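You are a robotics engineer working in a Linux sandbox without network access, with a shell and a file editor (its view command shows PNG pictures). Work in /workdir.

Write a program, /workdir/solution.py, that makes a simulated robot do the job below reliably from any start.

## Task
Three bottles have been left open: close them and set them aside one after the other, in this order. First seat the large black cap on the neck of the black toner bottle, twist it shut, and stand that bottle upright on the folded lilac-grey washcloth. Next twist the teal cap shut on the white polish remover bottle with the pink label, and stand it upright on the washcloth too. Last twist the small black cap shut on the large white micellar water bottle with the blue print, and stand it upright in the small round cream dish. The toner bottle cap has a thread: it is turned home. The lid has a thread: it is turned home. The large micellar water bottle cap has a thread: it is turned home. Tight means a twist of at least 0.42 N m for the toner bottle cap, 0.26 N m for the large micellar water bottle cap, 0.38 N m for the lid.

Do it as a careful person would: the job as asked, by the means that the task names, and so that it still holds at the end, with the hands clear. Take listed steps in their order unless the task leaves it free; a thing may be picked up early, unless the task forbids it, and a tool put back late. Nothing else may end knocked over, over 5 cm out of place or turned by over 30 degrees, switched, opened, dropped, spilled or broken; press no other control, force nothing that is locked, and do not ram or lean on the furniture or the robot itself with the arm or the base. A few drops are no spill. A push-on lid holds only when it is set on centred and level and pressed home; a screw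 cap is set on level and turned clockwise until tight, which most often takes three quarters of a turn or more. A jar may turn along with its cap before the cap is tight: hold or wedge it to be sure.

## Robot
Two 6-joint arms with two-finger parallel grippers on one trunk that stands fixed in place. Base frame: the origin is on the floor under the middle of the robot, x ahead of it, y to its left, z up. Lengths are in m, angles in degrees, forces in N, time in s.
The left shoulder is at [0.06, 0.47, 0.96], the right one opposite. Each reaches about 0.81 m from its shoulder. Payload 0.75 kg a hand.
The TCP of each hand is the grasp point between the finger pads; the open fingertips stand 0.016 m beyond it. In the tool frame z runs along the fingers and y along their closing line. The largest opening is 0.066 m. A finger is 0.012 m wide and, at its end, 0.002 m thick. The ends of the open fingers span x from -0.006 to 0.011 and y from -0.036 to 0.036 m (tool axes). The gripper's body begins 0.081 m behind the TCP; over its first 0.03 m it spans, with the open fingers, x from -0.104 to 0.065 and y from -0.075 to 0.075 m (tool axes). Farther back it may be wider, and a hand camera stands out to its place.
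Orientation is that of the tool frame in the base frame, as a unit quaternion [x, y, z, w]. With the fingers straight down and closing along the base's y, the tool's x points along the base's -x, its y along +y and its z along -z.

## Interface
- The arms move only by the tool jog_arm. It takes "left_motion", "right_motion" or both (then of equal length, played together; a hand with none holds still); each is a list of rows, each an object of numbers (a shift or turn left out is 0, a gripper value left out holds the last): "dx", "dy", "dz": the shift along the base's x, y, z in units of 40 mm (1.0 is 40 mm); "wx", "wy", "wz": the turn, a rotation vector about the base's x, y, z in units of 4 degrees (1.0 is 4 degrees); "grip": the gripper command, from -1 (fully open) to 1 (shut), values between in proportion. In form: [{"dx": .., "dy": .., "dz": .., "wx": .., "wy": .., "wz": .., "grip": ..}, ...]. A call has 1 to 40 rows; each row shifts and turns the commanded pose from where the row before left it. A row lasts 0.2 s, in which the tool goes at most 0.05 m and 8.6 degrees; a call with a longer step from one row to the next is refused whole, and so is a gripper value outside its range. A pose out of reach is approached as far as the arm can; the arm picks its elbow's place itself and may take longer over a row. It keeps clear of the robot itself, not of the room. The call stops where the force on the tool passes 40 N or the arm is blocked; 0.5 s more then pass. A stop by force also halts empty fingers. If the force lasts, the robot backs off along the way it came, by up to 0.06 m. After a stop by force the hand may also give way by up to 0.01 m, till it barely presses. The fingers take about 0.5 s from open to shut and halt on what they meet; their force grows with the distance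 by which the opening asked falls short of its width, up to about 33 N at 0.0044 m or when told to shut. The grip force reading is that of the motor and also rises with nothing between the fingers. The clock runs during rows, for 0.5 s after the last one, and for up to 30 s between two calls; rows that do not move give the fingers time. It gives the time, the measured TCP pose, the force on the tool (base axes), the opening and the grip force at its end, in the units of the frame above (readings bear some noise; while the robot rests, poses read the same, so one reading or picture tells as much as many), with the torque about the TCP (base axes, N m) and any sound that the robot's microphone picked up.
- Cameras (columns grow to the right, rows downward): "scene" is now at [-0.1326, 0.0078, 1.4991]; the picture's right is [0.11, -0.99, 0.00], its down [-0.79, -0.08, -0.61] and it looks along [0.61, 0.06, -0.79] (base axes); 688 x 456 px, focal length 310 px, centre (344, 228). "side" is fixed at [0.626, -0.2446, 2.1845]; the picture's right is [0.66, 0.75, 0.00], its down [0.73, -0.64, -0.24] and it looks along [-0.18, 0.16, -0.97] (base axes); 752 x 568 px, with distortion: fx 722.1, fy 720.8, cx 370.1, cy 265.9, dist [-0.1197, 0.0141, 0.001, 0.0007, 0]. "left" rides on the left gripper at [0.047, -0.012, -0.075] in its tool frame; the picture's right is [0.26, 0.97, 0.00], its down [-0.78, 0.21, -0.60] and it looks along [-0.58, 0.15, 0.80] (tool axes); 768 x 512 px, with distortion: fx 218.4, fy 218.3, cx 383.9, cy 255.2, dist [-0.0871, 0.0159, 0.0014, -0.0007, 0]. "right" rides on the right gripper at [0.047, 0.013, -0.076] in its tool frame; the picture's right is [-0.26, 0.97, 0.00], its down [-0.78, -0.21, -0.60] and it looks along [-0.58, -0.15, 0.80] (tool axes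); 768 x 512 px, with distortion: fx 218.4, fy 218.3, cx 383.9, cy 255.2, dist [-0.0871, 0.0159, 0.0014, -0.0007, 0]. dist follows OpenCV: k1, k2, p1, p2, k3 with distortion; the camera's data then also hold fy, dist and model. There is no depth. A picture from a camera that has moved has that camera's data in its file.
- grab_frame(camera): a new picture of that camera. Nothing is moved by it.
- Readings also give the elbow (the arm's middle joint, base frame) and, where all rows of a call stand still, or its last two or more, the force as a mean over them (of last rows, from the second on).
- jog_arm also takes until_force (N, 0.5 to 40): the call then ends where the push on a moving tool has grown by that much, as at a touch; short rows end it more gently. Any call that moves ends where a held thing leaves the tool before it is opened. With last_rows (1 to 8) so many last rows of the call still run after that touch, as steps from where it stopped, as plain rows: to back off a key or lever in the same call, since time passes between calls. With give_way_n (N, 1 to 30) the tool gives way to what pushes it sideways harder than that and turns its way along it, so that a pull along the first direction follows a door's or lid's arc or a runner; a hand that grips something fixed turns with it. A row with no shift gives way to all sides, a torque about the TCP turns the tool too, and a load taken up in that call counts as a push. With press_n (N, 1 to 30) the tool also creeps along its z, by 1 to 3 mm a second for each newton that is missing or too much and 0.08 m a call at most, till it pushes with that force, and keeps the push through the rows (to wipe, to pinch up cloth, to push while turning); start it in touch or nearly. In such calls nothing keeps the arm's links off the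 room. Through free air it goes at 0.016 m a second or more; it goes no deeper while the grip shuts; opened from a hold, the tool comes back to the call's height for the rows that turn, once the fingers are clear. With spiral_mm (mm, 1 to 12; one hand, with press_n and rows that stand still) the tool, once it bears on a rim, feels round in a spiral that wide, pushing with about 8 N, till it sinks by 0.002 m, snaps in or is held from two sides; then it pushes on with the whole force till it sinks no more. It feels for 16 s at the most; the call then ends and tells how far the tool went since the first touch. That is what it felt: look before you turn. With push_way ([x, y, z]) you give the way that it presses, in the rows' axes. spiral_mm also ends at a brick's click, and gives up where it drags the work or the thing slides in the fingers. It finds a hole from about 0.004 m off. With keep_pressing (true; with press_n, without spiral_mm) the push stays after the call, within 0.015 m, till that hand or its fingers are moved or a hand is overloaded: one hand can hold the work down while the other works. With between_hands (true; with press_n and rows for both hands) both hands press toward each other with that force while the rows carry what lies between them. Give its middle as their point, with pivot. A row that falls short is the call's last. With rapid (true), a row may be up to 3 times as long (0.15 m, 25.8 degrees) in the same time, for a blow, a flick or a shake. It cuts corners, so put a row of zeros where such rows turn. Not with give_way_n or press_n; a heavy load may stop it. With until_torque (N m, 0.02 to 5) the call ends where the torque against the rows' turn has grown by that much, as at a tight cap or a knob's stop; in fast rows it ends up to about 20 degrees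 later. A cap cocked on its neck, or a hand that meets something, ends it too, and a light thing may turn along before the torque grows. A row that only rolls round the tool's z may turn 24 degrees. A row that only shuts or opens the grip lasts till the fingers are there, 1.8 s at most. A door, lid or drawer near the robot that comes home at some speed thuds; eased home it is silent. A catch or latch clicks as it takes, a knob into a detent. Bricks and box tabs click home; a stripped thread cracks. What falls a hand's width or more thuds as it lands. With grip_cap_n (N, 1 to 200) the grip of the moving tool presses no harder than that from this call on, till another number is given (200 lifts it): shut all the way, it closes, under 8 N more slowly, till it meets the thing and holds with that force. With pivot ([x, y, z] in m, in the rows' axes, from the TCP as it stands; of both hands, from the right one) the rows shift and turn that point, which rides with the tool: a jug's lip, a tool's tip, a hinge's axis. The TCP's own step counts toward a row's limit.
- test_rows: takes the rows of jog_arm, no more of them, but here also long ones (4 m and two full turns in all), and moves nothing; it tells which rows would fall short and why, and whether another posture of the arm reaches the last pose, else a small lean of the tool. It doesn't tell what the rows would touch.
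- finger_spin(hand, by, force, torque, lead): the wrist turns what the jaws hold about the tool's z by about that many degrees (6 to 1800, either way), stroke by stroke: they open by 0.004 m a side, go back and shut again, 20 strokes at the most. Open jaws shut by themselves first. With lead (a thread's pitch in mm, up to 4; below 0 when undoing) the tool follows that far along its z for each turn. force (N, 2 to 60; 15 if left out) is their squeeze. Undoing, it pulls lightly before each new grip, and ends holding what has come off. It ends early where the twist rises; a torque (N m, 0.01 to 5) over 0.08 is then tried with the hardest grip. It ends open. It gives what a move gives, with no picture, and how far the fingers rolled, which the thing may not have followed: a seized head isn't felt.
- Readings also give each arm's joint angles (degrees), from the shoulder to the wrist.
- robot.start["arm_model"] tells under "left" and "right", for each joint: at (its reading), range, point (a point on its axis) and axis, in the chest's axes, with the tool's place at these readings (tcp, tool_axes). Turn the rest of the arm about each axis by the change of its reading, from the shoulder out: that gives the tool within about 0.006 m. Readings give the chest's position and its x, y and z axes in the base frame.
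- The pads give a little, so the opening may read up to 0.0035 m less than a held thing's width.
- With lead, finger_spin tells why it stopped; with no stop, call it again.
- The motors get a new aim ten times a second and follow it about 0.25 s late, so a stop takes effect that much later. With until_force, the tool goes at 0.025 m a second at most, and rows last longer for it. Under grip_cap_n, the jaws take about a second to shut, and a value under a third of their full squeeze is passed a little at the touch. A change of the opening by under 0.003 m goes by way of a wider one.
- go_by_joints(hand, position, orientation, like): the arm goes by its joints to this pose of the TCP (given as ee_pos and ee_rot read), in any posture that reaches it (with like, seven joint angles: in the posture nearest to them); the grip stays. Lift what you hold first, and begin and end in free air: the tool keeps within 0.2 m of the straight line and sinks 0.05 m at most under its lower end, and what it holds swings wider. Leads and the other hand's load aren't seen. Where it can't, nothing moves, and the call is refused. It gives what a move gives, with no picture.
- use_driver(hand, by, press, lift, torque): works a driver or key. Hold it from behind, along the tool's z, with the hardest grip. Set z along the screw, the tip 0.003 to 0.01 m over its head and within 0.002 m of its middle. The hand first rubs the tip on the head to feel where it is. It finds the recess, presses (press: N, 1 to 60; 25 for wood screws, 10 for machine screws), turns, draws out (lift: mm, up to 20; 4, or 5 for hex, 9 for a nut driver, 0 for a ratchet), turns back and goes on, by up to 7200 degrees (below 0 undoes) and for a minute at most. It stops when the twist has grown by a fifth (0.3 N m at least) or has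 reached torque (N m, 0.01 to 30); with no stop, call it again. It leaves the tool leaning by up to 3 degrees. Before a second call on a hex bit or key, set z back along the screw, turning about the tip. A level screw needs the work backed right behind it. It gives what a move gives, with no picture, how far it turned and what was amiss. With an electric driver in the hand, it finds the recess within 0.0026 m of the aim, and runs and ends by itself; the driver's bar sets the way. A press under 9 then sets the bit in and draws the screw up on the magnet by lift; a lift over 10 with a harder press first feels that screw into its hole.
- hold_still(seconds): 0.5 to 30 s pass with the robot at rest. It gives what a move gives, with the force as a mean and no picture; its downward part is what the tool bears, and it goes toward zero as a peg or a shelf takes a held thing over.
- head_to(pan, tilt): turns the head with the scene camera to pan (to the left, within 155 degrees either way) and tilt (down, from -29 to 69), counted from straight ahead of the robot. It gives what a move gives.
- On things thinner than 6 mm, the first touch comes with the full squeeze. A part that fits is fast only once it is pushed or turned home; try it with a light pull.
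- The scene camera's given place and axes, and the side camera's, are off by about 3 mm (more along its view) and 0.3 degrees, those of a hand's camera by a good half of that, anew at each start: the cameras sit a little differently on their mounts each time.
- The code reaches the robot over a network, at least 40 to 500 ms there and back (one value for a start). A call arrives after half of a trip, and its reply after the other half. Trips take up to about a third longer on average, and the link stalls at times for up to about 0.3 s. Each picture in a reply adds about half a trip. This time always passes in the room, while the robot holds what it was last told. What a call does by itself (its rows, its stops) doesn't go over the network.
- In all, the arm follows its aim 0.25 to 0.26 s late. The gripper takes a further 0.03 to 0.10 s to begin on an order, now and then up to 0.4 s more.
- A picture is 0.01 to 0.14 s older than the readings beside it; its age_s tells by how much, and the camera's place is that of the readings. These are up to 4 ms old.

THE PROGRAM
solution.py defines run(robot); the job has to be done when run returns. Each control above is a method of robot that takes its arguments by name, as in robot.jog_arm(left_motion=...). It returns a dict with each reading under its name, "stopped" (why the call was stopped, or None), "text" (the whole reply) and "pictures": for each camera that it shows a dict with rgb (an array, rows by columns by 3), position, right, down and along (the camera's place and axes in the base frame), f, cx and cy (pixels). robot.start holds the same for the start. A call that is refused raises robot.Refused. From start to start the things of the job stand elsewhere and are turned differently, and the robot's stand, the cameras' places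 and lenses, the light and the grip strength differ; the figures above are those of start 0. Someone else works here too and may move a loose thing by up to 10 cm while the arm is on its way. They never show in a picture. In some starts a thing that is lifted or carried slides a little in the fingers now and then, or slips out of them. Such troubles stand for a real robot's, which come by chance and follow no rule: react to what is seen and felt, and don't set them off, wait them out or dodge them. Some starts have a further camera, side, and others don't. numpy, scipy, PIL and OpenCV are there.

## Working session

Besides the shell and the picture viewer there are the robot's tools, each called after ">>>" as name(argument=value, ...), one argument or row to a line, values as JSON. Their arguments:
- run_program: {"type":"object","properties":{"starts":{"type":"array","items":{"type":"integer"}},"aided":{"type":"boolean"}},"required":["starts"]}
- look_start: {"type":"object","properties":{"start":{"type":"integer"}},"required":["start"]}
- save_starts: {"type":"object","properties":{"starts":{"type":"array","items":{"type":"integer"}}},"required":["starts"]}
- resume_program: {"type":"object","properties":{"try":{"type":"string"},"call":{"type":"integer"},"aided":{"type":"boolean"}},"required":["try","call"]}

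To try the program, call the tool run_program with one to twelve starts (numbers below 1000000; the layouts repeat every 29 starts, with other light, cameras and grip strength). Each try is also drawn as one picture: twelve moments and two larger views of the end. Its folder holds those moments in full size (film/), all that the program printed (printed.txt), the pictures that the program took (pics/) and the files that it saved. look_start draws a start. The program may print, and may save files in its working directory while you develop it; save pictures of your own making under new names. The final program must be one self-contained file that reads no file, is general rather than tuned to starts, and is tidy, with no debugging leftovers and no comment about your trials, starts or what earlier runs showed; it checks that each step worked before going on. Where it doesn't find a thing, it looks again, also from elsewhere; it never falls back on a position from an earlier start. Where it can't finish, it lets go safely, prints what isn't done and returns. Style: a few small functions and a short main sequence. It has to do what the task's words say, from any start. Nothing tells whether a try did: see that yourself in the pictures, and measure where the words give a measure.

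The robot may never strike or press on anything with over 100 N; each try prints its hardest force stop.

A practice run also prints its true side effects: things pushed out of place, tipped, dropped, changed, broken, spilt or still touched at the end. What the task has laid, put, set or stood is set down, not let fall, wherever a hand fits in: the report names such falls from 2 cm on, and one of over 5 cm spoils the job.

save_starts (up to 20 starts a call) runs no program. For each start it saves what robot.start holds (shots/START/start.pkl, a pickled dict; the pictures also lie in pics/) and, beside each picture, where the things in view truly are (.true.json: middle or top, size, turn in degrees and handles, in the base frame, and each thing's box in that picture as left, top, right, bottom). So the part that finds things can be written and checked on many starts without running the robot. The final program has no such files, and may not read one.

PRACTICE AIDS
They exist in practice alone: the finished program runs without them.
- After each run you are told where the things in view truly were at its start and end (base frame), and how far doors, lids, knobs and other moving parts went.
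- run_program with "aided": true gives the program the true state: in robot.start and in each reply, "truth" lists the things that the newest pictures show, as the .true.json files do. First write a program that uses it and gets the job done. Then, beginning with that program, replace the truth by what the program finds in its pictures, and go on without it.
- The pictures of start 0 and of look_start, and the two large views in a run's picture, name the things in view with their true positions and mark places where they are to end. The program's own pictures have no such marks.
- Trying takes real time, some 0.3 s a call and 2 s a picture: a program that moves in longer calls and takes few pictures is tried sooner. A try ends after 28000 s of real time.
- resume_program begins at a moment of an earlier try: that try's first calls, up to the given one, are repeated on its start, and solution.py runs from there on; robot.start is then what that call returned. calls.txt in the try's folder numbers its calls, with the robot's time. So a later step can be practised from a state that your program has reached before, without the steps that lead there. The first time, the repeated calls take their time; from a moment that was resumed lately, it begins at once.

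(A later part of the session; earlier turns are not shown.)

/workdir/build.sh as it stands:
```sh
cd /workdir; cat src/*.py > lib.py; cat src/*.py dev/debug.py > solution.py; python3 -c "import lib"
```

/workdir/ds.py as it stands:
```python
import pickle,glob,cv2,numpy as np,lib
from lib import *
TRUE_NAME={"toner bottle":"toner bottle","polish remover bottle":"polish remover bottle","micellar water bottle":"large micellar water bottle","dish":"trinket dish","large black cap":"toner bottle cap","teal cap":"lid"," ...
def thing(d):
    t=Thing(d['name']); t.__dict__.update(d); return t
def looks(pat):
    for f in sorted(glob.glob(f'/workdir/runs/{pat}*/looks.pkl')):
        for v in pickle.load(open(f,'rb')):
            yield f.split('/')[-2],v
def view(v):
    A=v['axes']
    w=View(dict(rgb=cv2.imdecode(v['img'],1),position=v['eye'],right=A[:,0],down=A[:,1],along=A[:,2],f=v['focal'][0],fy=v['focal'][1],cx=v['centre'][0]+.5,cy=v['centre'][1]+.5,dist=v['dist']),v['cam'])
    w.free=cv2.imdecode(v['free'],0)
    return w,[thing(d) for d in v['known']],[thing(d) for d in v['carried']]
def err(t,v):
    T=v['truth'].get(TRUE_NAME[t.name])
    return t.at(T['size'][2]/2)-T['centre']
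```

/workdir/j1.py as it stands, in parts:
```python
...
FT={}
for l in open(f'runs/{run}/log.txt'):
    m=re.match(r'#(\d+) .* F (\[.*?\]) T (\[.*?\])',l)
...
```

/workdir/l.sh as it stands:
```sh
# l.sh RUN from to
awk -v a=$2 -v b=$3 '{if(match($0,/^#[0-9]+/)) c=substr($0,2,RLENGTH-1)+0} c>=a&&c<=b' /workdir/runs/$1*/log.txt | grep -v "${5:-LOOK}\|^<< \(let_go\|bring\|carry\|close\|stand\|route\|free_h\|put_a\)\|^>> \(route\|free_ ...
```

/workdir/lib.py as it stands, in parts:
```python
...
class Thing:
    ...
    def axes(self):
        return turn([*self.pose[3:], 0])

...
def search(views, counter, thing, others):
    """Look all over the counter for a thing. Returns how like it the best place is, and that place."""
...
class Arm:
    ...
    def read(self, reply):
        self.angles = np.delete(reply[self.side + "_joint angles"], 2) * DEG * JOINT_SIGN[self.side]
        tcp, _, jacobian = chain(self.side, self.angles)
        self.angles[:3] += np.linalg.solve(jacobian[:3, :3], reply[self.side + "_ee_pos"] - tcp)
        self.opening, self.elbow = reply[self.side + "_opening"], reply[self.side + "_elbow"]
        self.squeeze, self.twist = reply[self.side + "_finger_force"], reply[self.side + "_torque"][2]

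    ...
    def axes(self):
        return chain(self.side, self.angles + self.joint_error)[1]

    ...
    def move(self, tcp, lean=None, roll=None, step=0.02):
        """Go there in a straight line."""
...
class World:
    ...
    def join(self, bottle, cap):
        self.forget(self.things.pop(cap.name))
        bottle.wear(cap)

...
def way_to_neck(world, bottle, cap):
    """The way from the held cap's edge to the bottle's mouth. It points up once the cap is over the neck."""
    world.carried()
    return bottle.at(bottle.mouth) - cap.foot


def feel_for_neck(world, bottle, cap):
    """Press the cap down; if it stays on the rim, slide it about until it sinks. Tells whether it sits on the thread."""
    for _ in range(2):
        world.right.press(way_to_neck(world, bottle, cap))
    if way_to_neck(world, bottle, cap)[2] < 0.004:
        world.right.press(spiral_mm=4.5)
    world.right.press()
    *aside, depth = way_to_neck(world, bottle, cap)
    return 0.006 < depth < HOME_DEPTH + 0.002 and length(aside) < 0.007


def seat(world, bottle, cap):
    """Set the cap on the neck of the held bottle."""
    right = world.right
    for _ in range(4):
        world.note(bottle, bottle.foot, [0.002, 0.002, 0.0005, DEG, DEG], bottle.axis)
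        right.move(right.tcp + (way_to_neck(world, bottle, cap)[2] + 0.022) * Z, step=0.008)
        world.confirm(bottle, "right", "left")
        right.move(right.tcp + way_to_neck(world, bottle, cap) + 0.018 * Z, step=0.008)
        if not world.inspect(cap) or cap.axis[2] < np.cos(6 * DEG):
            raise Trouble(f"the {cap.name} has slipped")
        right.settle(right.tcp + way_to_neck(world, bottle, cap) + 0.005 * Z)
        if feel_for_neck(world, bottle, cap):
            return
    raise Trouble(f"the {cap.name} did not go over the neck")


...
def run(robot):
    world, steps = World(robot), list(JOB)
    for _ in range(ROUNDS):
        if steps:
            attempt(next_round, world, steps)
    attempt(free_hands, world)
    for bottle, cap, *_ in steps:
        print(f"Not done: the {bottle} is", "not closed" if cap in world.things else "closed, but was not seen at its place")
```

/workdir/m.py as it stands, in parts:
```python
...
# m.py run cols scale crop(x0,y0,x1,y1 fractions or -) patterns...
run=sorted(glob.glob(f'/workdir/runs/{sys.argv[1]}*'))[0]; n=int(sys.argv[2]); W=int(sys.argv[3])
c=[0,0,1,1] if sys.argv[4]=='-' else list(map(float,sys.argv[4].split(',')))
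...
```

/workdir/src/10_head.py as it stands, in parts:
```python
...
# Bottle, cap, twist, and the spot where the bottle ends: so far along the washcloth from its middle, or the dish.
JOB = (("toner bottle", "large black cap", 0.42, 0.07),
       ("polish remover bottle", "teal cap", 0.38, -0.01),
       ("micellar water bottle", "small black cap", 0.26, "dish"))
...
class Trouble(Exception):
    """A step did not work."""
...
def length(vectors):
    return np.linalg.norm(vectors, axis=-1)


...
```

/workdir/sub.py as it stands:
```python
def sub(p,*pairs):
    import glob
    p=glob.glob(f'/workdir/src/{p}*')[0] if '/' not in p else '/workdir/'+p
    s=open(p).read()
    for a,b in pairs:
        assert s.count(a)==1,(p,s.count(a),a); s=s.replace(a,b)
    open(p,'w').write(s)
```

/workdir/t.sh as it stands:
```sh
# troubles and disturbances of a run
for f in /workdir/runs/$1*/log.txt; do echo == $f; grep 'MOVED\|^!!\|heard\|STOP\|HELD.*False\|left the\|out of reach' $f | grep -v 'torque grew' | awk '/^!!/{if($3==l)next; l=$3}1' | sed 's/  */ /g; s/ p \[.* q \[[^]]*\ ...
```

>>> run_program(
  starts=[0,7,9,10,11,12],
  aided=true,
)

```text
start 0: the program ran to its end; ended at 644 s after 301 calls; force stops 0; side effects: none; picture: runs/026_start0/film.png
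truly, at the start (base frame, m): toner bottle middle [0.4, -0.158, 0.898], turned 88.0 degrees; washcloth middle [0.589, 0.177, 0.825], its own corners [[0.654, 0.322, 0.823], [0.438, 0.142, 0.823], [0.441, 0.136, 0.829], [0.656, 0.316, 0.829]], 53% lying open; polish remover bottle middle [0.511, -0.196, 0.886], turned -155.0 degrees; large micellar water bottle middle [0.528, -0.327, 0.887], turned 59.0 degrees; trinket dish middle [0.45, -0.017, 0.837], turned -53.0 degrees; toner bottle cap middle [0.304, -0.078, 0.84], turned -135.0 degrees; lid middle [0.346, -0.035, 0.829], turned -135.0 degrees; large micellar water bottle cap middle [0.396, -0.071, 0.829], turned -135.0 degrees; door knob middle [0.57, -0.591, 0.977], turned to -0.0 degrees (shut 0.0, open 50.0)
truly, at the end (base frame, m): toner bottle middle [0.644, 0.211, 0.906], turned 120.0 degrees; washcloth middle [0.59, 0.177, 0.825], its own corners [[0.654, 0.322, 0.823], [0.439, 0.142, 0.823], [0.442, 0.136, 0.829], [0.656, 0.316, 0.829]], 52% lying open; polish remover bottle middle [0.58, 0.162, 0.895], turned -116.0 degrees; large micellar water bottle middle [0.444, -0.018, 0.892], turned 93.0 degrees; trinket dish middle [0.45, -0.017, 0.837], turned -53.0 degrees; toner bottle cap middle [0.644, 0.212, 0.99], turned 132.0 degrees; lid middle [0.579, 0.162, 0.956], turned -158.0 degrees; large micellar water bottle cap middle [0.444, -0.018, 0.954], turned 96.0 degrees; door knob middle [0.57, -0.591, 0.977], turned to -0.0 degrees (shut 0.0, open 50.0)
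truly, parts that move: door knob turns from 0 (shut) to 50 (open) degrees: -0 at the start, -0 to -0 on the way, -0 at the end; cold tap turns from 0 (shut) to 120 (open) degrees: 0 at the start, 0 to 0 on the way, 0 at the end; hot tap turns from 0 (shut) to 120 (open) degrees: 0 at the start, 0 to 0 on the way, 0 at the end; floss box lid turns from 0 (shut) to 110 (open) degrees: -0 at the start, -0 to -0 on the way, -0 at the end; latch bolt slides from 0 (shut) to 13 (open) mm: -0 at the start, -0 to -0 on the way, -0 at the end

start 7: the program ran to its end; ended at 560 s after 290 calls; force stops 0; side effects: none; picture: runs/026_start7/film.png
truly, at the start (base frame, m): toner bottle middle [0.317, -0.17, 0.898], turned -88.0 degrees; washcloth middle [0.554, 0.141, 0.825], its own corners [[0.618, 0.286, 0.823], [0.403, 0.107, 0.823], [0.405, 0.1, 0.829], [0.62, 0.28, 0.829]], 53% lying open; polish remover bottle middle [0.448, -0.25, 0.886], turned 40.0 degrees; large micellar water bottle middle [0.473, -0.334, 0.887], turned -110.0 degrees; trinket dish middle [0.415, -0.047, 0.837], turned -61.0 degrees; door knob middle [0.534, -0.626, 0.977], turned to -0.0 degrees (shut 0.0, open 50.0); large micellar water bottle cap middle [0.361, -0.106, 0.829], turned -135.0 degrees; toner bottle cap middle [0.269, -0.113, 0.84], turned -135.0 degrees; room door middle [0.309, -0.852, 1.029], turned to 0.0 degrees (shut 0.0, open 92.0); lid middle [0.311, -0.071, 0.829], turned -135.0 degrees
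truly, at the end (base frame, m): toner bottle middle [0.615, 0.181, 0.906], turned -47.0 degrees; washcloth middle [0.554, 0.141, 0.825], its own corners [[0.618, 0.286, 0.823], [0.404, 0.107, 0.823], [0.406, 0.101, 0.829], [0.62, 0.28, 0.829]], 52% lying open; polish remover bottle middle [0.552, 0.133, 0.895], turned 56.0 degrees; large micellar water bottle middle [0.417, -0.049, 0.892], turned -74.0 degrees; trinket dish middle [0.415, -0.047, 0.837], turned -61.0 degrees; toner bottle cap middle [0.615, 0.182, 0.99], turned 117.0 degrees; lid middle [0.553, 0.133, 0.956], turned -139.0 degrees; large micellar water bottle cap middle [0.417, -0.049, 0.954], turned 114.0 degrees; door knob middle [0.534, -0.626, 0.977], turned to -0.0 degrees (shut 0.0, open 50.0); fitness watch middle [0.657, 0.835, 0.829], turned -75.0 degrees
truly, parts that move: door knob turns from 0 (shut) to 50 (open) degrees: -0 at the start, -0 to -0 on the way, -0 at the end; room door turns from 0 (shut) to 92 (open) degrees: 0 at the start, 0 to 0 on the way, 0 at the end; cold tap turns from 0 (shut) to 120 (open) degrees: 0 at the start, 0 to 0 on the way, 0 at the end; hot tap turns from 0 (shut) to 120 (open) degrees: 0 at the start, 0 to 0 on the way, 0 at the end; floss box lid turns from 0 (shut) to 110 (open) degrees: -0 at the start, -0 to -0 on the way, -0 at the end; bronzer compact lid turns from 0 (shut) to 110 (open) degrees: -0 at the start, -0 to -0 on the way, -0 at the end; latch bolt slides from 0 (shut) to 13 (open) mm: -0 at the start, -0 to -0 on the way, -0 at the end

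start 9: the program ran to its end; ended at 503 s after 286 calls; force stops 0; side effects: none; picture: runs/026_start9/film.png
truly, at the start (base frame, m): toner bottle middle [0.386, -0.181, 0.898], turned 59.0 degrees; washcloth middle [0.589, 0.177, 0.825], its own corners [[0.654, 0.322, 0.823], [0.438, 0.142, 0.823], [0.441, 0.136, 0.829], [0.656, 0.316, 0.829]], 53% lying open; polish remover bottle middle [0.479, -0.222, 0.886], turned 139.0 degrees; large micellar water bottle middle [0.521, -0.292, 0.887], turned -108.0 degrees; trinket dish middle [0.465, -0.008, 0.837], turned 164.0 degrees; lid middle [0.346, -0.035, 0.829], turned -135.0 degrees; toner bottle cap middle [0.304, -0.078, 0.84], turned -135.0 degrees; large micellar water bottle cap middle [0.396, -0.071, 0.829], turned -135.0 degrees; door knob middle [0.57, -0.591, 0.977], turned to -0.0 degrees (shut 0.0, open 50.0)
truly, at the end (base frame, m): toner bottle middle [0.647, 0.212, 0.906], turned 95.0 degrees; washcloth middle [0.589, 0.177, 0.825], its own corners [[0.654, 0.322, 0.823], [0.439, 0.142, 0.823], [0.441, 0.136, 0.829], [0.656, 0.316, 0.829]], 52% lying open; polish remover bottle middle [0.585, 0.164, 0.895], turned -129.0 degrees; large micellar water bottle middle [0.464, -0.011, 0.892], turned -71.0 degrees; trinket dish middle [0.465, -0.008, 0.837], turned 164.0 degrees; toner bottle cap middle [0.647, 0.212, 0.99], turned 133.0 degrees; lid middle [0.584, 0.164, 0.956], turned 92.0 degrees; door knob middle [0.57, -0.591, 0.977], turned to -0.0 degrees (shut 0.0, open 50.0); large micellar water bottle cap middle [0.464, -0.011, 0.954], turned 117.0 degrees
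truly, parts that move: door knob turns from 0 (shut) to 50 (open) degrees: -0 at the start, -0 to -0 on the way, -0 at the end; cold tap turns from 0 (shut) to 120 (open) degrees: 0 at the start, 0 to 0 on the way, 0 at the end; hot tap turns from 0 (shut) to 120 (open) degrees: 0 at the start, 0 to 0 on the way, 0 at the end; floss box lid turns from 0 (shut) to 110 (open) degrees: -0 at the start, -0 to -0 on the way, -0 at the end; bronzer compact lid turns from 0 (shut) to 110 (open) degrees: -0 at the start, -0 to -0 on the way, -0 at the end

start 10: the program ran to its end; ended at 523 s after 297 calls; force stops 0; side effects: none; picture: runs/026_start10/film.png
truly, at the start (base frame, m): toner bottle middle [0.336, -0.187, 0.898], turned -135.0 degrees; washcloth middle [0.554, 0.141, 0.825], its own corners [[0.618, 0.286, 0.823], [0.403, 0.107, 0.823], [0.405, 0.1, 0.829], [0.62, 0.28, 0.829]], 53% lying open; polish remover bottle middle [0.462, -0.245, 0.886], turned 59.0 degrees; large micellar water bottle middle [0.503, -0.349, 0.887], turned 140.0 degrees; trinket dish middle [0.396, -0.02, 0.837], turned -48.0 degrees; door knob middle [0.534, -0.626, 0.977], turned to -0.0 degrees (shut 0.0, open 50.0); large micellar water bottle cap middle [0.361, -0.106, 0.829], turned -135.0 degrees; toner bottle cap middle [0.269, -0.113, 0.84], turned -135.0 degrees; lid middle [0.311, -0.071, 0.829], turned -135.0 degrees
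truly, at the end (base frame, m): toner bottle middle [0.611, 0.184, 0.906], turned -98.0 degrees; washcloth middle [0.555, 0.141, 0.825], its own corners [[0.618, 0.286, 0.823], [0.404, 0.107, 0.823], [0.407, 0.101, 0.829], [0.62, 0.28, 0.829]], 52% lying open; polish remover bottle middle [0.56, 0.128, 0.895], turned 105.0 degrees; large micellar water bottle middle [0.397, -0.023, 0.892], turned 178.0 degrees; trinket dish middle [0.396, -0.02, 0.837], turned -48.0 degrees; toner bottle cap middle [0.611, 0.185, 0.99], turned 107.0 degrees; lid middle [0.561, 0.128, 0.956], turned -141.0 degrees; large micellar water bottle cap middle [0.397, -0.023, 0.954], turned 113.0 degrees; door knob middle [0.534, -0.626, 0.977], turned to -0.0 degrees (shut 0.0, open 50.0); fitness watch middle [0.657, 0.835, 0.829], turned -75.0 degrees
truly, parts that move: door knob turns from 0 (shut) to 50 (open) degrees: -0 at the start, -0 to -0 on the way, -0 at the end; cold tap turns from 0 (shut) to 120 (open) degrees: 0 at the start, 0 to 0 on the way, 0 at the end; hot tap turns from 0 (shut) to 120 (open) degrees: 0 at the start, 0 to 0 on the way, 0 at the end; floss box lid turns from 0 (shut) to 110 (open) degrees: -0 at the start, -0 to -0 on the way, -0 at the end; bronzer compact lid turns from 0 (shut) to 110 (open) degrees: -0 at the start, -0 to -0 on the way, -0 at the end

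start 11: the program ran to its end; ended at 661 s after 323 calls; force stops 0; side effects: none; picture: runs/026_start11/film.png
truly, at the start (base frame, m): toner bottle middle [0.342, -0.194, 0.898], turned 55.0 degrees; washcloth middle [0.589, 0.106, 0.825], its own corners [[0.654, 0.251, 0.823], [0.438, 0.071, 0.823], [0.441, 0.065, 0.829], [0.656, 0.245, 0.829]], 53% lying open; polish remover bottle middle [0.486, -0.219, 0.886], turned -38.0 degrees; large micellar water bottle middle [0.512, -0.31, 0.887], turned 100.0 degrees; trinket dish middle [0.472, -0.085, 0.837], turned -138.0 degrees; lid middle [0.346, -0.106, 0.829], turned -135.0 degrees; toner bottle cap middle [0.304, -0.148, 0.84], turned -135.0 degrees; large micellar water bottle cap middle [0.396, -0.141, 0.829], turned -135.0 degrees; latch bolt middle [0.609, -0.62, 0.977], slid to -0.0 (shut 0.0, open 0.013); door knob middle [0.57, -0.661, 0.977], turned to -0.0 degrees (shut 0.0, open 50.0)
truly, at the end (base frame, m): toner bottle middle [0.646, 0.151, 0.906], turned 90.0 degrees; washcloth middle [0.589, 0.106, 0.825], its own corners [[0.654, 0.251, 0.823], [0.438, 0.071, 0.823], [0.441, 0.065, 0.829], [0.656, 0.245, 0.829]], 53% lying open; polish remover bottle middle [0.587, 0.093, 0.895], turned -16.0 degrees; large micellar water bottle middle [0.474, -0.087, 0.892], turned 144.0 degrees; trinket dish middle [0.472, -0.085, 0.837], turned -138.0 degrees; toner bottle cap middle [0.646, 0.15, 0.99], turned 109.0 degrees; large micellar water bottle cap middle [0.474, -0.087, 0.954], turned -166.0 degrees; lid middle [0.587, 0.092, 0.956], turned 178.0 degrees; fitness watch middle [0.693, 0.799, 0.829], turned -75.0 degrees
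truly, parts that move: latch bolt slides from 0 (shut) to 13 (open) mm: -0 at the start, -0 to -0 on the way, -0 at the end; door knob turns from 0 (shut) to 50 (open) degrees: -0 at the start, -0 to -0 on the way, -0 at the end; cold tap turns from 0 (shut) to 120 (open) degrees: 0 at the start, 0 to 0 on the way, 0 at the end; hot tap turns from 0 (shut) to 120 (open) degrees: 0 at the start, 0 to 0 on the way, 0 at the end; floss box lid turns from 0 (shut) to 110 (open) degrees: -0 at the start, -0 to -0 on the way, -0 at the end; bronzer compact lid turns from 0 (shut) to 110 (open) degrees: -0 at the start, -0 to -0 on the way, -0 at the end

start 12: the program ran to its end; ended at 576 s after 310 calls; force stops 0; side effects: none; picture: runs/026_start12/film.png
truly, at the start (base frame, m): toner bottle middle [0.407, -0.187, 0.898], turned -135.0 degrees; washcloth middle [0.625, 0.141, 0.825], its own corners [[0.689, 0.286, 0.823], [0.474, 0.107, 0.823], [0.476, 0.1, 0.829], [0.691, 0.28, 0.829]], 53% lying open; polish remover bottle middle [0.511, -0.141, 0.886], turned -137.0 degrees; large micellar water bottle middle [0.544, -0.296, 0.887], turned -103.0 degrees; trinket dish middle [0.457, -0.008, 0.837], turned -106.0 degrees; toner bottle cap middle [0.339, -0.113, 0.84], turned -135.0 degrees; lid middle [0.382, -0.071, 0.829], turned -135.0 degrees; large micellar water bottle cap middle [0.431, -0.106, 0.829], turned -135.0 degrees; latch bolt middle [0.645, -0.585, 0.977], slid to -0.0 (shut 0.0, open 0.013); door knob middle [0.605, -0.626, 0.977], turned to -0.0 degrees (shut 0.0, open 50.0)
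truly, at the end (base frame, m): toner bottle middle [0.682, 0.185, 0.906], turned -98.0 degrees; washcloth middle [0.625, 0.141, 0.825], its own corners [[0.689, 0.286, 0.823], [0.474, 0.107, 0.823], [0.477, 0.101, 0.829], [0.691, 0.28, 0.829]], 52% lying open; polish remover bottle middle [0.622, 0.129, 0.895], turned -97.0 degrees; large micellar water bottle middle [0.459, -0.01, 0.892], turned -60.0 degrees; trinket dish middle [0.457, -0.009, 0.837], turned -106.0 degrees; toner bottle cap middle [0.682, 0.186, 0.99], turned 93.0 degrees; lid middle [0.622, 0.129, 0.956], turned 137.0 degrees; large micellar water bottle cap middle [0.459, -0.01, 0.954], turned -158.0 degrees
truly, parts that move: latch bolt slides from 0 (shut) to 13 (open) mm: -0 at the start, -0 to -0 on the way, -0 at the end; door knob turns from 0 (shut) to 50 (open) degrees: -0 at the start, -0 to -0 on the way, -0 at the end; cold tap turns from 0 (shut) to 120 (open) degrees: 0 at the start, 0 to 0 on the way, 0 at the end; hot tap turns from 0 (shut) to 120 (open) degrees: 0 at the start, 0 to 0 on the way, 0 at the end; floss box lid turns from 0 (shut) to 110 (open) degrees: -0 at the start, -0 to -0 on the way, -0 at the end; bronzer compact lid turns from 0 (shut) to 110 (open) degrees: -0 at the start, -0 to -0 on the way, -0 at the end
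```

```bash
cd /workdir && cat > r.py <<'E'
# compact report of runs: python3 r.py RUN
import sys,glob,re,os
for d in sorted(glob.glob(f'runs/{sys.argv[1]}*')):
    L=open(d+'/log.txt').read().split('\n'); out=[]; cur=None; tw=[]; seat=''
    for l in L:
        if l.startswith('>> feel_for_neck'): cur='f'; seat+=' '
        if l.startswith('<< feel_for_neck'): cur=None; seat+='+' if ' True' in l else '-'
        if cur=='f' and 'spiral_mm' in l: seat+='S'
        if l.startswith('>> tighten'): cur='t'; tw=[]
        m=re.search(r'T \[[^,]*, [^,]*, ([^\]]*)\] o \S+ (\S+) q \[[^,]*, [^,]*, ([^\]]*)\]',l)
        if cur=='t' and m: tw.append(tuple(map(float,m.groups())))
        if cur=='t' and l[:10] in('<< tighten','!! tighten'):
            cur=None; out.append(f"[{seat.strip()}] {tw[0][2]:.0f}>{tw[-1][2]:.0f} n{len(tw)} T{max(t[0] for t in tw):.2f} g{tw[-1][1]:.0f}"); seat=''
    print(os.path.basename(d),' | '.join(out),seat)
    p=open(d+'/printed.txt').read().strip() if os.path.exists(d+'/printed.txt') else ''
    for l in L:
        if l.startswith('!! work_on') or l.startswith('!! survey') or l.startswith('!! free_h') or 'MOVED' in l or 'heard' in l or ('STOP' in l and 'torque grew' not in l) or ('HELD' in l and 'False' in l): print('    ',re.sub(r' p \[.* q \[[^]]*\]','',re.sub(' +',' ',l))[:170])
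    if 'Not done' in p or 'CRASH' in p: print('    ',p[-300:])
E
python3 r.py 026
```

```text
026_start0 [+] 102>114 n5 T0.66 g33 | [+] 102>110 n4 T0.63 g34 | [S- S- S+] 104>113 n4 T0.49 g33 
     #245 508s R12 press_n=4 push_way=[0, 0, -1] spiral_mm=4.5 the right tool went since the first touch: [0.0045, 0.0014, -0.0107] stopped in row 12 (right hand): it sank and
     #264 566s R12 press_n=4 push_way=[0, 0, -1] spiral_mm=4.5 the right tool went since the first touch: [-0.0035, -0.0037, -0.0103] stopped in row 12 (right hand): it sank a
026_start10 [+] 100>113 n5 T0.65 g33 | [S+] 102>114 n5 T0.64 g32 | [+] 105>113 n4 T0.55 g33 
     #158 282s R12 press_n=4 push_way=[0, 0, -1] spiral_mm=4.5 the right tool went since the first touch: [0.0005, -0.0002, -0.011] stopped in row 12 (right hand): it sank and
026_start11 [+] 97>109 n5 T0.77 g33 | [+] 106>113 n4 T0.65 g32 | [S+] 108>118 n4 T0.49 g33 
026_start12 [+] 104>116 n5 T0.69 g33 | [+] 103>111 n4 T0.67 g33 | [+] 106>109 n3 T0.55 g33 
026_start7 [+] 102>110 n4 T0.66 g33 | [+] 103>119 n6 T0.69 g33 | [S+] 100>113 n5 T0.50 g33 
     #250 483s R12 press_n=4 push_way=[0, 0, -1] spiral_mm=4.5 the right tool went since the first touch: [0.0042, 0.0018, -0.0101] stopped in row 12 (right hand): it sank and
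026_start9 [+] 100>116 n6 T0.73 g34 | [+] 106>114 n4 T0.62 g32 | [S+] 104>105 n2 T0.51 g33 
```

View /workdir/runs/026_start0/film.png

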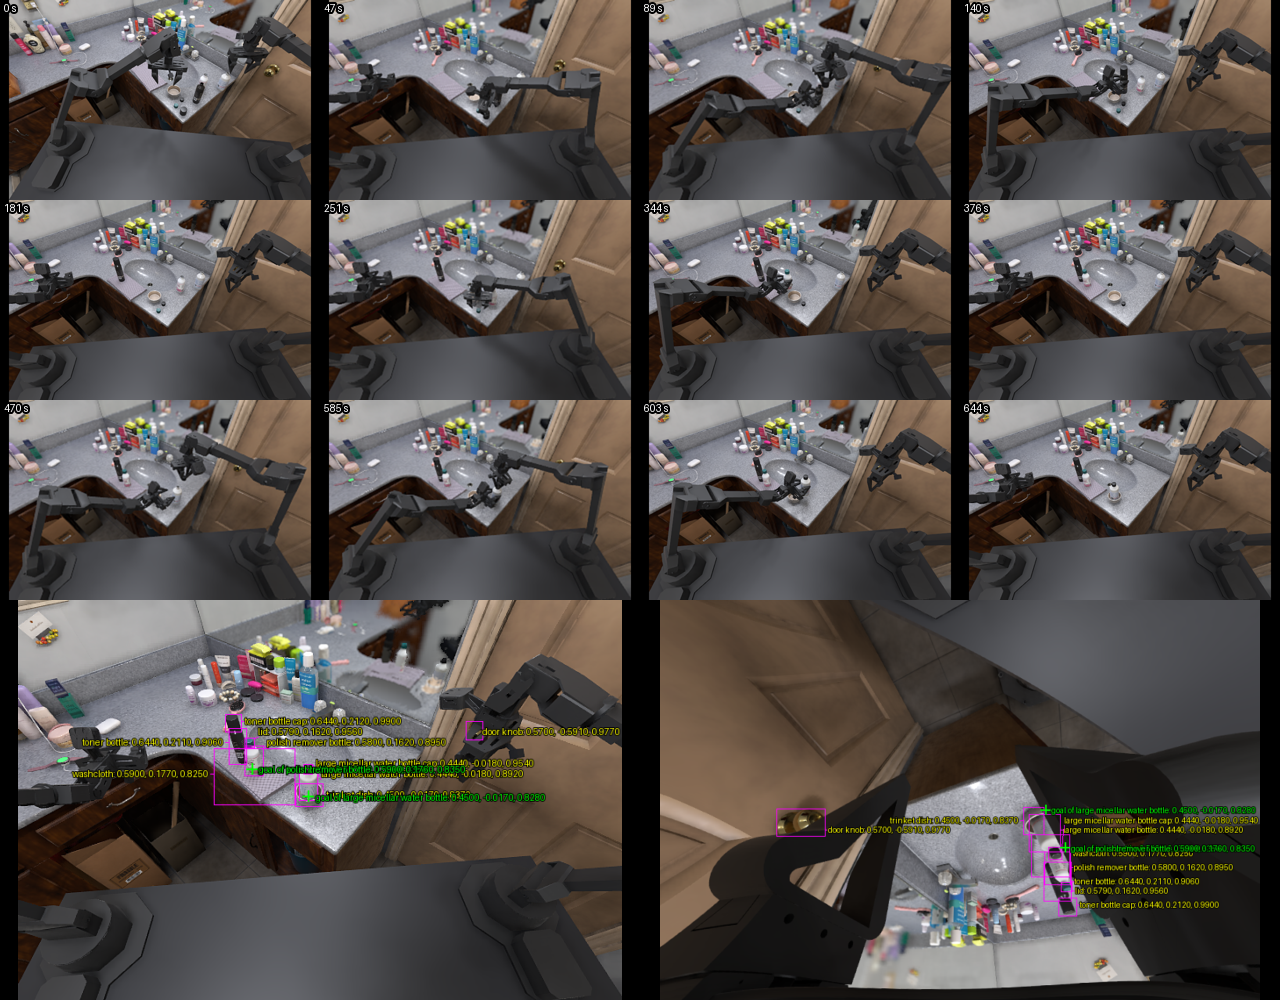

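```bash
cd /workdir && sh l.sh 026_start0 232 268 200 XXX | cut -c1-230
```

```text
#232 LOOK left shift [.2 .1 -.4] [. .1 . ] dis=.70 mic=.78 [-.7 .3 -.4 1.4 1.4 -.6] [3.5 -2.5 -3. ]
#233 478s L8 p [.4181 -.1457 .8977] F [-9.5 18.3 5.3] T-.05 o .0656 .0 q [.6 -26.3 .2] miss [.4 1.5 -4.2]
#234 479s L1 p [.4179 -.1484 .9004] F [-1.1 2.8 -6.9] T.02 o .0656 .0 q [-.2 -26.0 1.0] miss [.2 -1.1 -1.5]
#235 481s L4g p [.4171 -.1492 .9018] F [.9 -.2 .2] T-.06 o .0515 33.0 q [-.3 -25.9 .8]
#236 482s L2 p [.4171 -.1493 .9022] F [-7.8 14.5 2.0] T-.04 o .0515 33.3 q [-.2 -25.9 .7] miss [-. -.1 .4]
<< take #236 | mic [.4089 -.1526 .82 ] err[-3.1 .4 -1. ] yaw 88 tilt 1 z[.82 .955]
>> seat #236 micellar water bottle small black cap
#237 484s R7 p [.3912 -.1707 .9921] F [.7 1.6 5.2] T.04 o .023 33.2 q [-.4 81.4 -148.6] miss [.2 -.9 -.7]
#238 LOOK right shift [-. .3 -. ] [.1 . -. ] dis=.98 mic=.73 [-.2 -.1 .1 .5 1.3 -4.9] [-.5 -.5 .5]
#239 487s R4 p [.4113 -.1506 .9859] F [-13.7 -12.4 -5.5] T.01 o .023 33.1 q [-.4 84.0 -148.6] miss [-.1 -.7 -2.9]
#240 LOOK right shift [. -.2 -.3] [-.1 . -. ] dis=.98 mic=.80 [-.2 -.1 .1 .4 1.3 -4.9] [-.5 -.5 .5]
 HELD small black cap True .91 [1. -.5 16.7] [-.01 -.001 -1. ] foot [.4087 -.1536 .9696] err[-3.3 .4 -.4] yaw -8 tilt 2 z[.969 .989]
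#241 490s R2 p [.4108 -.1509 .9727] F [4.5 3.0 5.5] T-.09 o .023 32.7 q [-.7 81.4 -148.7] miss [.5 -.4 -2.7]
#242 491s R1 p [.4093 -.1503 .9738] F [.8 1.7 -7.8] T-.02 o .023 33.2 q [-.2 81.7 -148.7] miss [-1. .2 -1.6]
>> feel_for_neck #242 micellar water bottle small black cap
#243 494s R12 PRESS p [.4108 -.1493 .9709] F [4.3 5.5 5.7] T-.02 o .023 33.4 q [-.3 78.5 -148.7]
#244 497s R12 PRESS p [.4109 -.1496 .9708] F [10.9 10.7 9.8] T-.02 o .023 32.6 q [-.4 77.6 -148.7]
#245 508s R12 PRESS spiral_mm=4.5 p [.4155 -.1482 .9603] F [5.4 5.2 5.9] T-.05 o .023 33.3 q [-1.2 76.1 -148.0] the right tool went since the first touch: [.0045 .0014 -.0107] stopped in row 12 (right
#246 511s R12 PRESS p [.4159 -.148 .9602] F [-.1 .3 6.1] T-.03 o .023 33.1 q [-1.2 75.2 -148.0]
<< feel_for_neck #246 False | mic [.4088 -.1537 .8201] err[-8.7 -1.6 .1] yaw 88 tilt 0 z[.82 .954] | sma [.4143 -.1506 .9437] err[-3.2 .2 -.3] yaw -8 tilt 0 z[.943 .962]
#247 513s R5 p [.4175 -.1475 .9967] F [.4 -.5 -8.0] T.05 o .023 33.1 q [-.5 84.3 -147.9] miss [1.5 .6 4.3]
#248 LOOK right shift [-.4 . .2] [. . -.1] dis=.99 mic=.85 [-.2 -.2 .1 .5 1.3 -4.8] [-.5 -.5 .5]
#249 516s R2 p [.4144 -.1483 .9935] F [16.3 14.4 3.7] T-.02 o .023 33.4 q [-.2 84.1 -148.0] miss [.9 .1 5.3]
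#250 LOOK right shift [.1 -.1 .1] [-. -. -.] dis=.98 mic=.67 [-.2 -.2 .1 .4 1.3 -4.8] [-.5 -.5 .5]
 HELD small black cap True .77 [-.1 -.6 17.1] [-.014 .005 -1. ] foot [.4107 -.1512 .9771] err[-4.5 -.4 .1] yaw -8 tilt 1 z[.977 .995]
#251 518s R3 p [.4131 -.148 .9826] F [2.3 1.4 6.4] T.04 o .023 33.0 q [-.5 82.1 -147.8] miss [-1.5 . 7.1]
#252 519s R1 p [.4138 -.1471 .975] F [-7.3 -5.8 -.6] T-.05 o .023 32.7 q [-.3 81.7 -147.9] miss [-.8 .9 -.4]
>> feel_for_neck #252 micellar water bottle small black cap
#253 522s R12 PRESS p [.4159 -.1452 .971] F [6.1 8.8 18.6] T-.03 o .023 32.2 q [-.2 79.9 -148.0]
#254 526s R12 PRESS p [.4149 -.1458 .9714] F [4.1 6.6 9.8] T-.02 o .023 32.9 q [-.1 80.0 -148.2]
#255 543s R12 PRESS spiral_mm=4.5 p [.4163 -.1433 .9707] F [8.7 10.0 16.7] T-.09 o .023 32.6 q [-.1 80.2 -147.1] the right tool went since the first touch: [.0014 .0027 -.0002]
#256 546s R12 PRESS p [.4162 -.144 .9704] F [5.5 8.1 16.5] T-.02 o .023 33.0 q [-.1 80.0 -147.2]
<< feel_for_neck #256 False | mic [.4111 -.1531 .8201] err[-8. -2. .] yaw 88 tilt 1 z[.82 .955] | sma [.4126 -.1468 .954 ] err[-4.6 -.1 -. ] yaw -9 tilt 1 z[.954 .972]
#257 548s R3 p [.4178 -.1407 .9924] F [4.4 3.9 -2.7] T.05 o .023 33.2 q [-.5 85.9 -146.4] miss [1.6 3.3 . ]
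#258 LOOK right shift [-.5 . .1] [. .1 -.1] dis=.96 mic=.69 [-.2 -.2 .2 .5 1.3 -4.7] [-.5 -.5 .5]
#259 550s R1 p [.4196 -.1431 .9886] F [16.5 16.4 3.2] T-.03 o .023 33.0 q [-.6 84.9 -146.4] miss [.6 3.2 .3]
#260 LOOK right shift [-. -.1 -. ] [-. -. -.] dis=.98 mic=.75 [-.2 -.2 .2 .5 1.3 -4.7] [-.5 -.5 .5]
 HELD small black cap True .82 [.5 .5 17.5] [-.011 -.006 -1. ] foot [.4162 -.1472 .9718] err[-3.9 -1.1 -.2] yaw -9 tilt 1 z[.971 .99]
#261 552s R2 p [.4193 -.1451 .9762] F [14.2 14.4 2.8] T.0 o .023 33.0 q [-.3 82.6 -146.4] miss [1.1 .2 .4]
>> feel_for_neck #261 micellar water bottle small black cap
#262 555s R12 PRESS p [.4193 -.1459 .9705] F [10.1 9.7 9.3] T.04 o .023 33.2 q [-.3 79.4 -146.5]
#263 559s R12 PRESS p [.4189 -.1462 .9705] F [8.8 7.6 9.4] T.02 o .023 32.8 q [-.3 78.7 -146.5]
#264 566s R12 PRESS spiral_mm=4.5 p [.4154 -.1499 .9603] F [4.7 3.5 3.6] T-.04 o .023 33.3 q [.2 75.5 -147.0] the right tool went since the first touch: [-.0035 -.0037 -.0103] stopped in row 12 (right
#265 569s R12 PRESS p [.4158 -.1495 .9602] F [-.6 -1.1 5.4] T-.01 o .023 33.0 q [.1 74.5 -147.0]
<< feel_for_neck #265 True | mic [.4134 -.1521 .8201] err[-1.9 1.2 .1] yaw 88 tilt 1 z[.82 .955] | sma [.413 -.1527 .9432] err[-4.5 -.1 -.8] yaw -9 tilt 1 z[.943 .962]
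<< seat #265 | mic [.4134 -.1521 .8201] err[-1.9 1.2 .1] yaw 88 tilt 1 z[.82 .955] | sma [.413 -.1527 .9432] err[-4.5 -.1 -.8] yaw -9 tilt 1 z[.943 .962]
>> tighten #265 small black cap
#266 581s R40 press_n=4 until_torque=.15 p [.4163 -.1485 .9565] F [1.3 2.1 2.8] T-.27 o .023 32.8 q [1.3 76.1 104.4] stopped in row 34 (right hand): the torque grew by the amount asked; the commanded 
#267 582s R1 p [.4162 -.1485 .9565] F [1.5 1.1 2.4] T.32 o .023 33.0 q [1.2 76.1 105.7]
#268 584s R1 p [.4158 -.1489 .9565] F [-9.0 -8.2 -5.1] T.39 o .023 33.2 q [1.2 76.3 109.2]
```

```bash
cd /workdir && cat m.py; ls runs/026_start0/fit_2[2-6]*
```

```text
import sys,glob,cv2,numpy as np
# m.py run cols scale crop(x0,y0,x1,y1 fractions or -) patterns...
run=sorted(glob.glob(f'/workdir/runs/{sys.argv[1]}*'))[0]; n=int(sys.argv[2]); W=int(sys.argv[3])
c=[0,0,1,1] if sys.argv[4]=='-' else list(map(float,sys.argv[4].split(',')))
ims=[]
for p in sys.argv[5:]:
    for f in sorted(glob.glob(f'{run}/{p}')):
        im=cv2.imread(f); h,w=im.shape[:2]; im=im[int(c[1]*h):int(c[3]*h),int(c[0]*w):int(c[2]*w)]
        H=int(W*(c[3]-c[1])/(c[2]-c[0])*2/3); im=cv2.resize(im,(W,H),interpolation=cv2.INTER_AREA if im.shape[1]>W else cv2.INTER_CUBIC)
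        cv2.putText(im,f.split('/')[-1][:-4],(4,14),0,.5,(0,255,255),1); ims.append(im)
while len(ims)%n: ims.append(ims[0]*0)
cv2.imwrite('/workdir/v.png',np.vstack([np.hstack(ims[i:i+n]) for i in range(0,len(ims),n)]))
runs/026_start0/fit_224_right.jpg
runs/026_start0/fit_226_left.jpg
runs/026_start0/fit_228_left.jpg
runs/026_start0/fit_230_left.jpg
runs/026_start0/fit_232_left.jpg
runs/026_start0/fit_238_right.jpg
runs/026_start0/fit_240_right.jpg
runs/026_start0/fit_248_right.jpg
runs/026_start0/fit_250_right.jpg
runs/026_start0/fit_258_right.jpg
runs/026_start0/fit_260_right.jpg
```

```bash
cd /workdir && python3 m.py 026_start0 3 600 .37,.2,.67,.5 'fit_238*' 'fit_24*' 'fit_25*' 'fit_260*'
```

```text
(no output)
```

View /workdir/v.png

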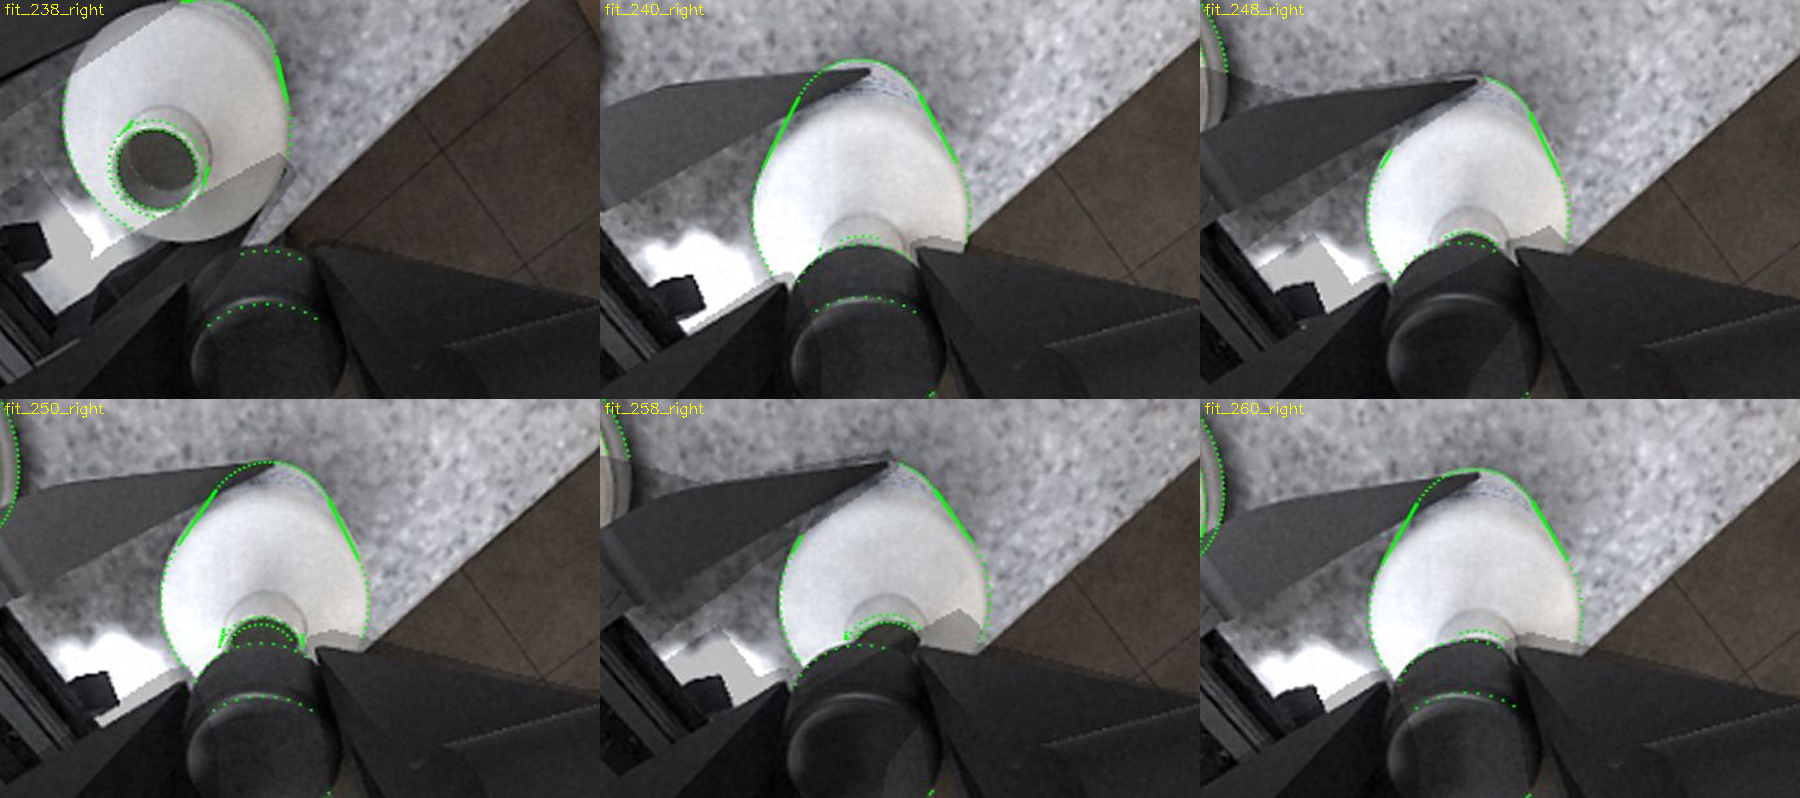

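```bash
cd /workdir && python3 - <<'E'
from sub import sub
sub('70',("length(aside) < 0.007","length(aside) < 0.012"),
("        right.move(right.tcp + (way_to_neck(world, bottle, cap)[2] + 0.022) * Z, step=0.008)\n","        right.move(right.tcp + way_to_neck(world, bottle, cap) + 0.022 * Z - 0.025 * right.axes[:, 0], step=0.008)\n"),
("""            return
    raise Trouble(f"the {cap.name} did not go""","""            return
        right.move(right.tcp + (way_to_neck(world, bottle, cap)[2] + 0.022) * Z, step=0.008)
    raise Trouble(f"the {cap.name} did not go"""))
sub('10',("0.42, 0.07)","0.42, 0.045)"),("0.38, -0.01)","0.38, -0.037)"))
sub('./r.py',("'torque grew' not in l)","'torque grew' not in l and 'spiral' not in l)"))
E
sh build.sh; cat mock.py
```

```text
# kinematic mock: python3 mock.py first last [perturb seed]
import sys,json,glob,pickle,time,numpy as np,lib
from lib import *
from ds import TRUE_NAME
np.set_printoptions(precision=3,suppress=True)
class R:
    class Refused(Exception): pass
    def head_to(s,**k): pass
EV=[]; TRUE={}; ST={}
def truth(s):
    T={}
    for f in glob.glob(f'shots/{s}/pics/*.true.json'):
        d=json.load(open(f)); d=d if isinstance(d,list) else d.get('things',d)
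        for t in d: T[t['name']]=t
    return T
def follow(a,path):
    w=ST['w']; prev=a.angles
    for q in path:
        for qq in np.linspace(prev,q,3)[1:]:
            a.angles=qq.copy(); w.carried()
            pts=np.vstack([filled(p)[::3] for p in hand_parts(a.side,a.opening)])@a.axes.T+a.tcp
            mates=[x.busy_with for x in w.arms.values()]
            for t in w.known:
                d=t.distance(pts).min() if t is not a.busy_with and not (t.closed and t in mates) else 1
                if a.busy_with in w.riding and t not in mates and not(t.name=='dish' and length((t.foot-a.busy_with.foot)[:2])<.01): d=min(d,t.distance(a.busy_with.rings()).min())
                if d<ST['min'][0]: ST['min']=(round(float(d),3),a.side,t.name[:3],sys._getframe(2).f_code.co_name)
        prev=q
    a.command=a.angles; ST['calls']+=1
def grip(a,*o): a.opening=o[-1] if o[-1]>0 else 2*a.busy_with.radius-.002; a.squeeze=33; ST['calls']+=1
def press(a,**k): a.move(a.tcp-Z*(0.015 if sys._getframe(1).f_code.co_name=='seat' else 0.008))
def side(a,tcp): a.lean=SIDE_LEAN; a.angles=a.solve(tcp,a.lean,0,np.array([0, 0.3, 2, 0, -0.4, 0]))
def spin(a,angle,**k): a.angles[5]+=min(angle,250*DEG); a.twist=.7
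Arm.sink=lambda a:a.move(a.tcp-Z*(0.017 if sys._getframe(1).f_code.co_name=='seat' else a.busy_with.foot[2]-sys._getframe(1).f_locals['place'][2]))
Arm.follow=follow; Arm.grip=grip; Arm.press=press; Arm.turn_sideways=side; Arm.spin=spin
World.picture=lambda w,c:None
World.update=lambda w,v:set(w.known)
World.inspect=lambda w,t,*a:bool(w.carried())
def find(w,v,l):
    ST['w']=w
    for t in w.missing(): w.note(t,TRUE[t.name])
World.find=find
_wi=World.__init__
def wi(w,r): _wi(w,r); ST['w']=w
World.__init__=wi
def ci(c,v): c.corner=ST['corner']; c.axes=turn(-45*DEG*Z)
Counter.__init__=ci
lib.find_cloth=lambda v,c:(ST['cloth'],np.array([.76,.65,0]))
_bring=lib.bring
def bring(w,t,p):
    if length(p-t.foot)>0: EV.append(f'{t.name[:3]}>{length(p-t.foot)*1e3:.0f}(L{top_grip(w.right,t,w.besides(t))[1]/DEG:.0f})')
    _bring(w,t,p)
lib.bring=bring
_route=lib.route
def route(w,a,*k):
    r=_route(w,a,*k); m=w.counter.margin(along(r,10)).min(); EV.append(f'{a.side[0]}^{(r[0,2]-.82)*1e3:.0f}'+(f'!{m*1e3:.0f}' if m<.015 else '')); return r
lib.route=route
lib.print=lambda *a:EV.append('['+' '.join(map(str,a))+']') if not EV or EV[-1]!='['+' '.join(map(str,a))+']' else 0
for s in range(int(sys.argv[1]),int(sys.argv[2])+1):
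    T=truth(s); r=R(); r.start=pickle.load(open(f'shots/{s}/start.pkl','rb')); EV.clear()
    try: TRUE.update({k:np.array([*T[v]['centre'][:2],.82]) for k,v in TRUE_NAME.items()})
    except KeyError as e: print(s,'no truth',e); continue
    ST.update(corner=TRUE['large black cap']+[-.06,-.002,0],cloth=np.array([*T['washcloth']['centre'][:2],.829]),min=(1,),calls=0)
    if len(sys.argv)>3:
        rng=np.random.default_rng(s+100*int(sys.argv[3])); c=Counter(None)
        while 1:
            k=rng.choice(list(TRUE)); a=rng.uniform(0,6.28); d=rng.uniform(.04,.1)*np.array([np.cos(a),np.sin(a),0]); p=TRUE[k]+d
            if c.margin(p)>Thing(k).radius and all(length(p-q)>Thing(k).radius+Thing(j).radius+.015 for j,q in TRUE.items() if j!=k) and length(p-ST['cloth'])>.14+Thing(k).radius: break
        TRUE[k]=p; EV.append(f'<{k[:3]}{d[:2]}>')
    t0=time.time(); lib.run(r); print(s,f'{time.time()-t0:.0f}s',ST['min'],*EV,flush=True)
```

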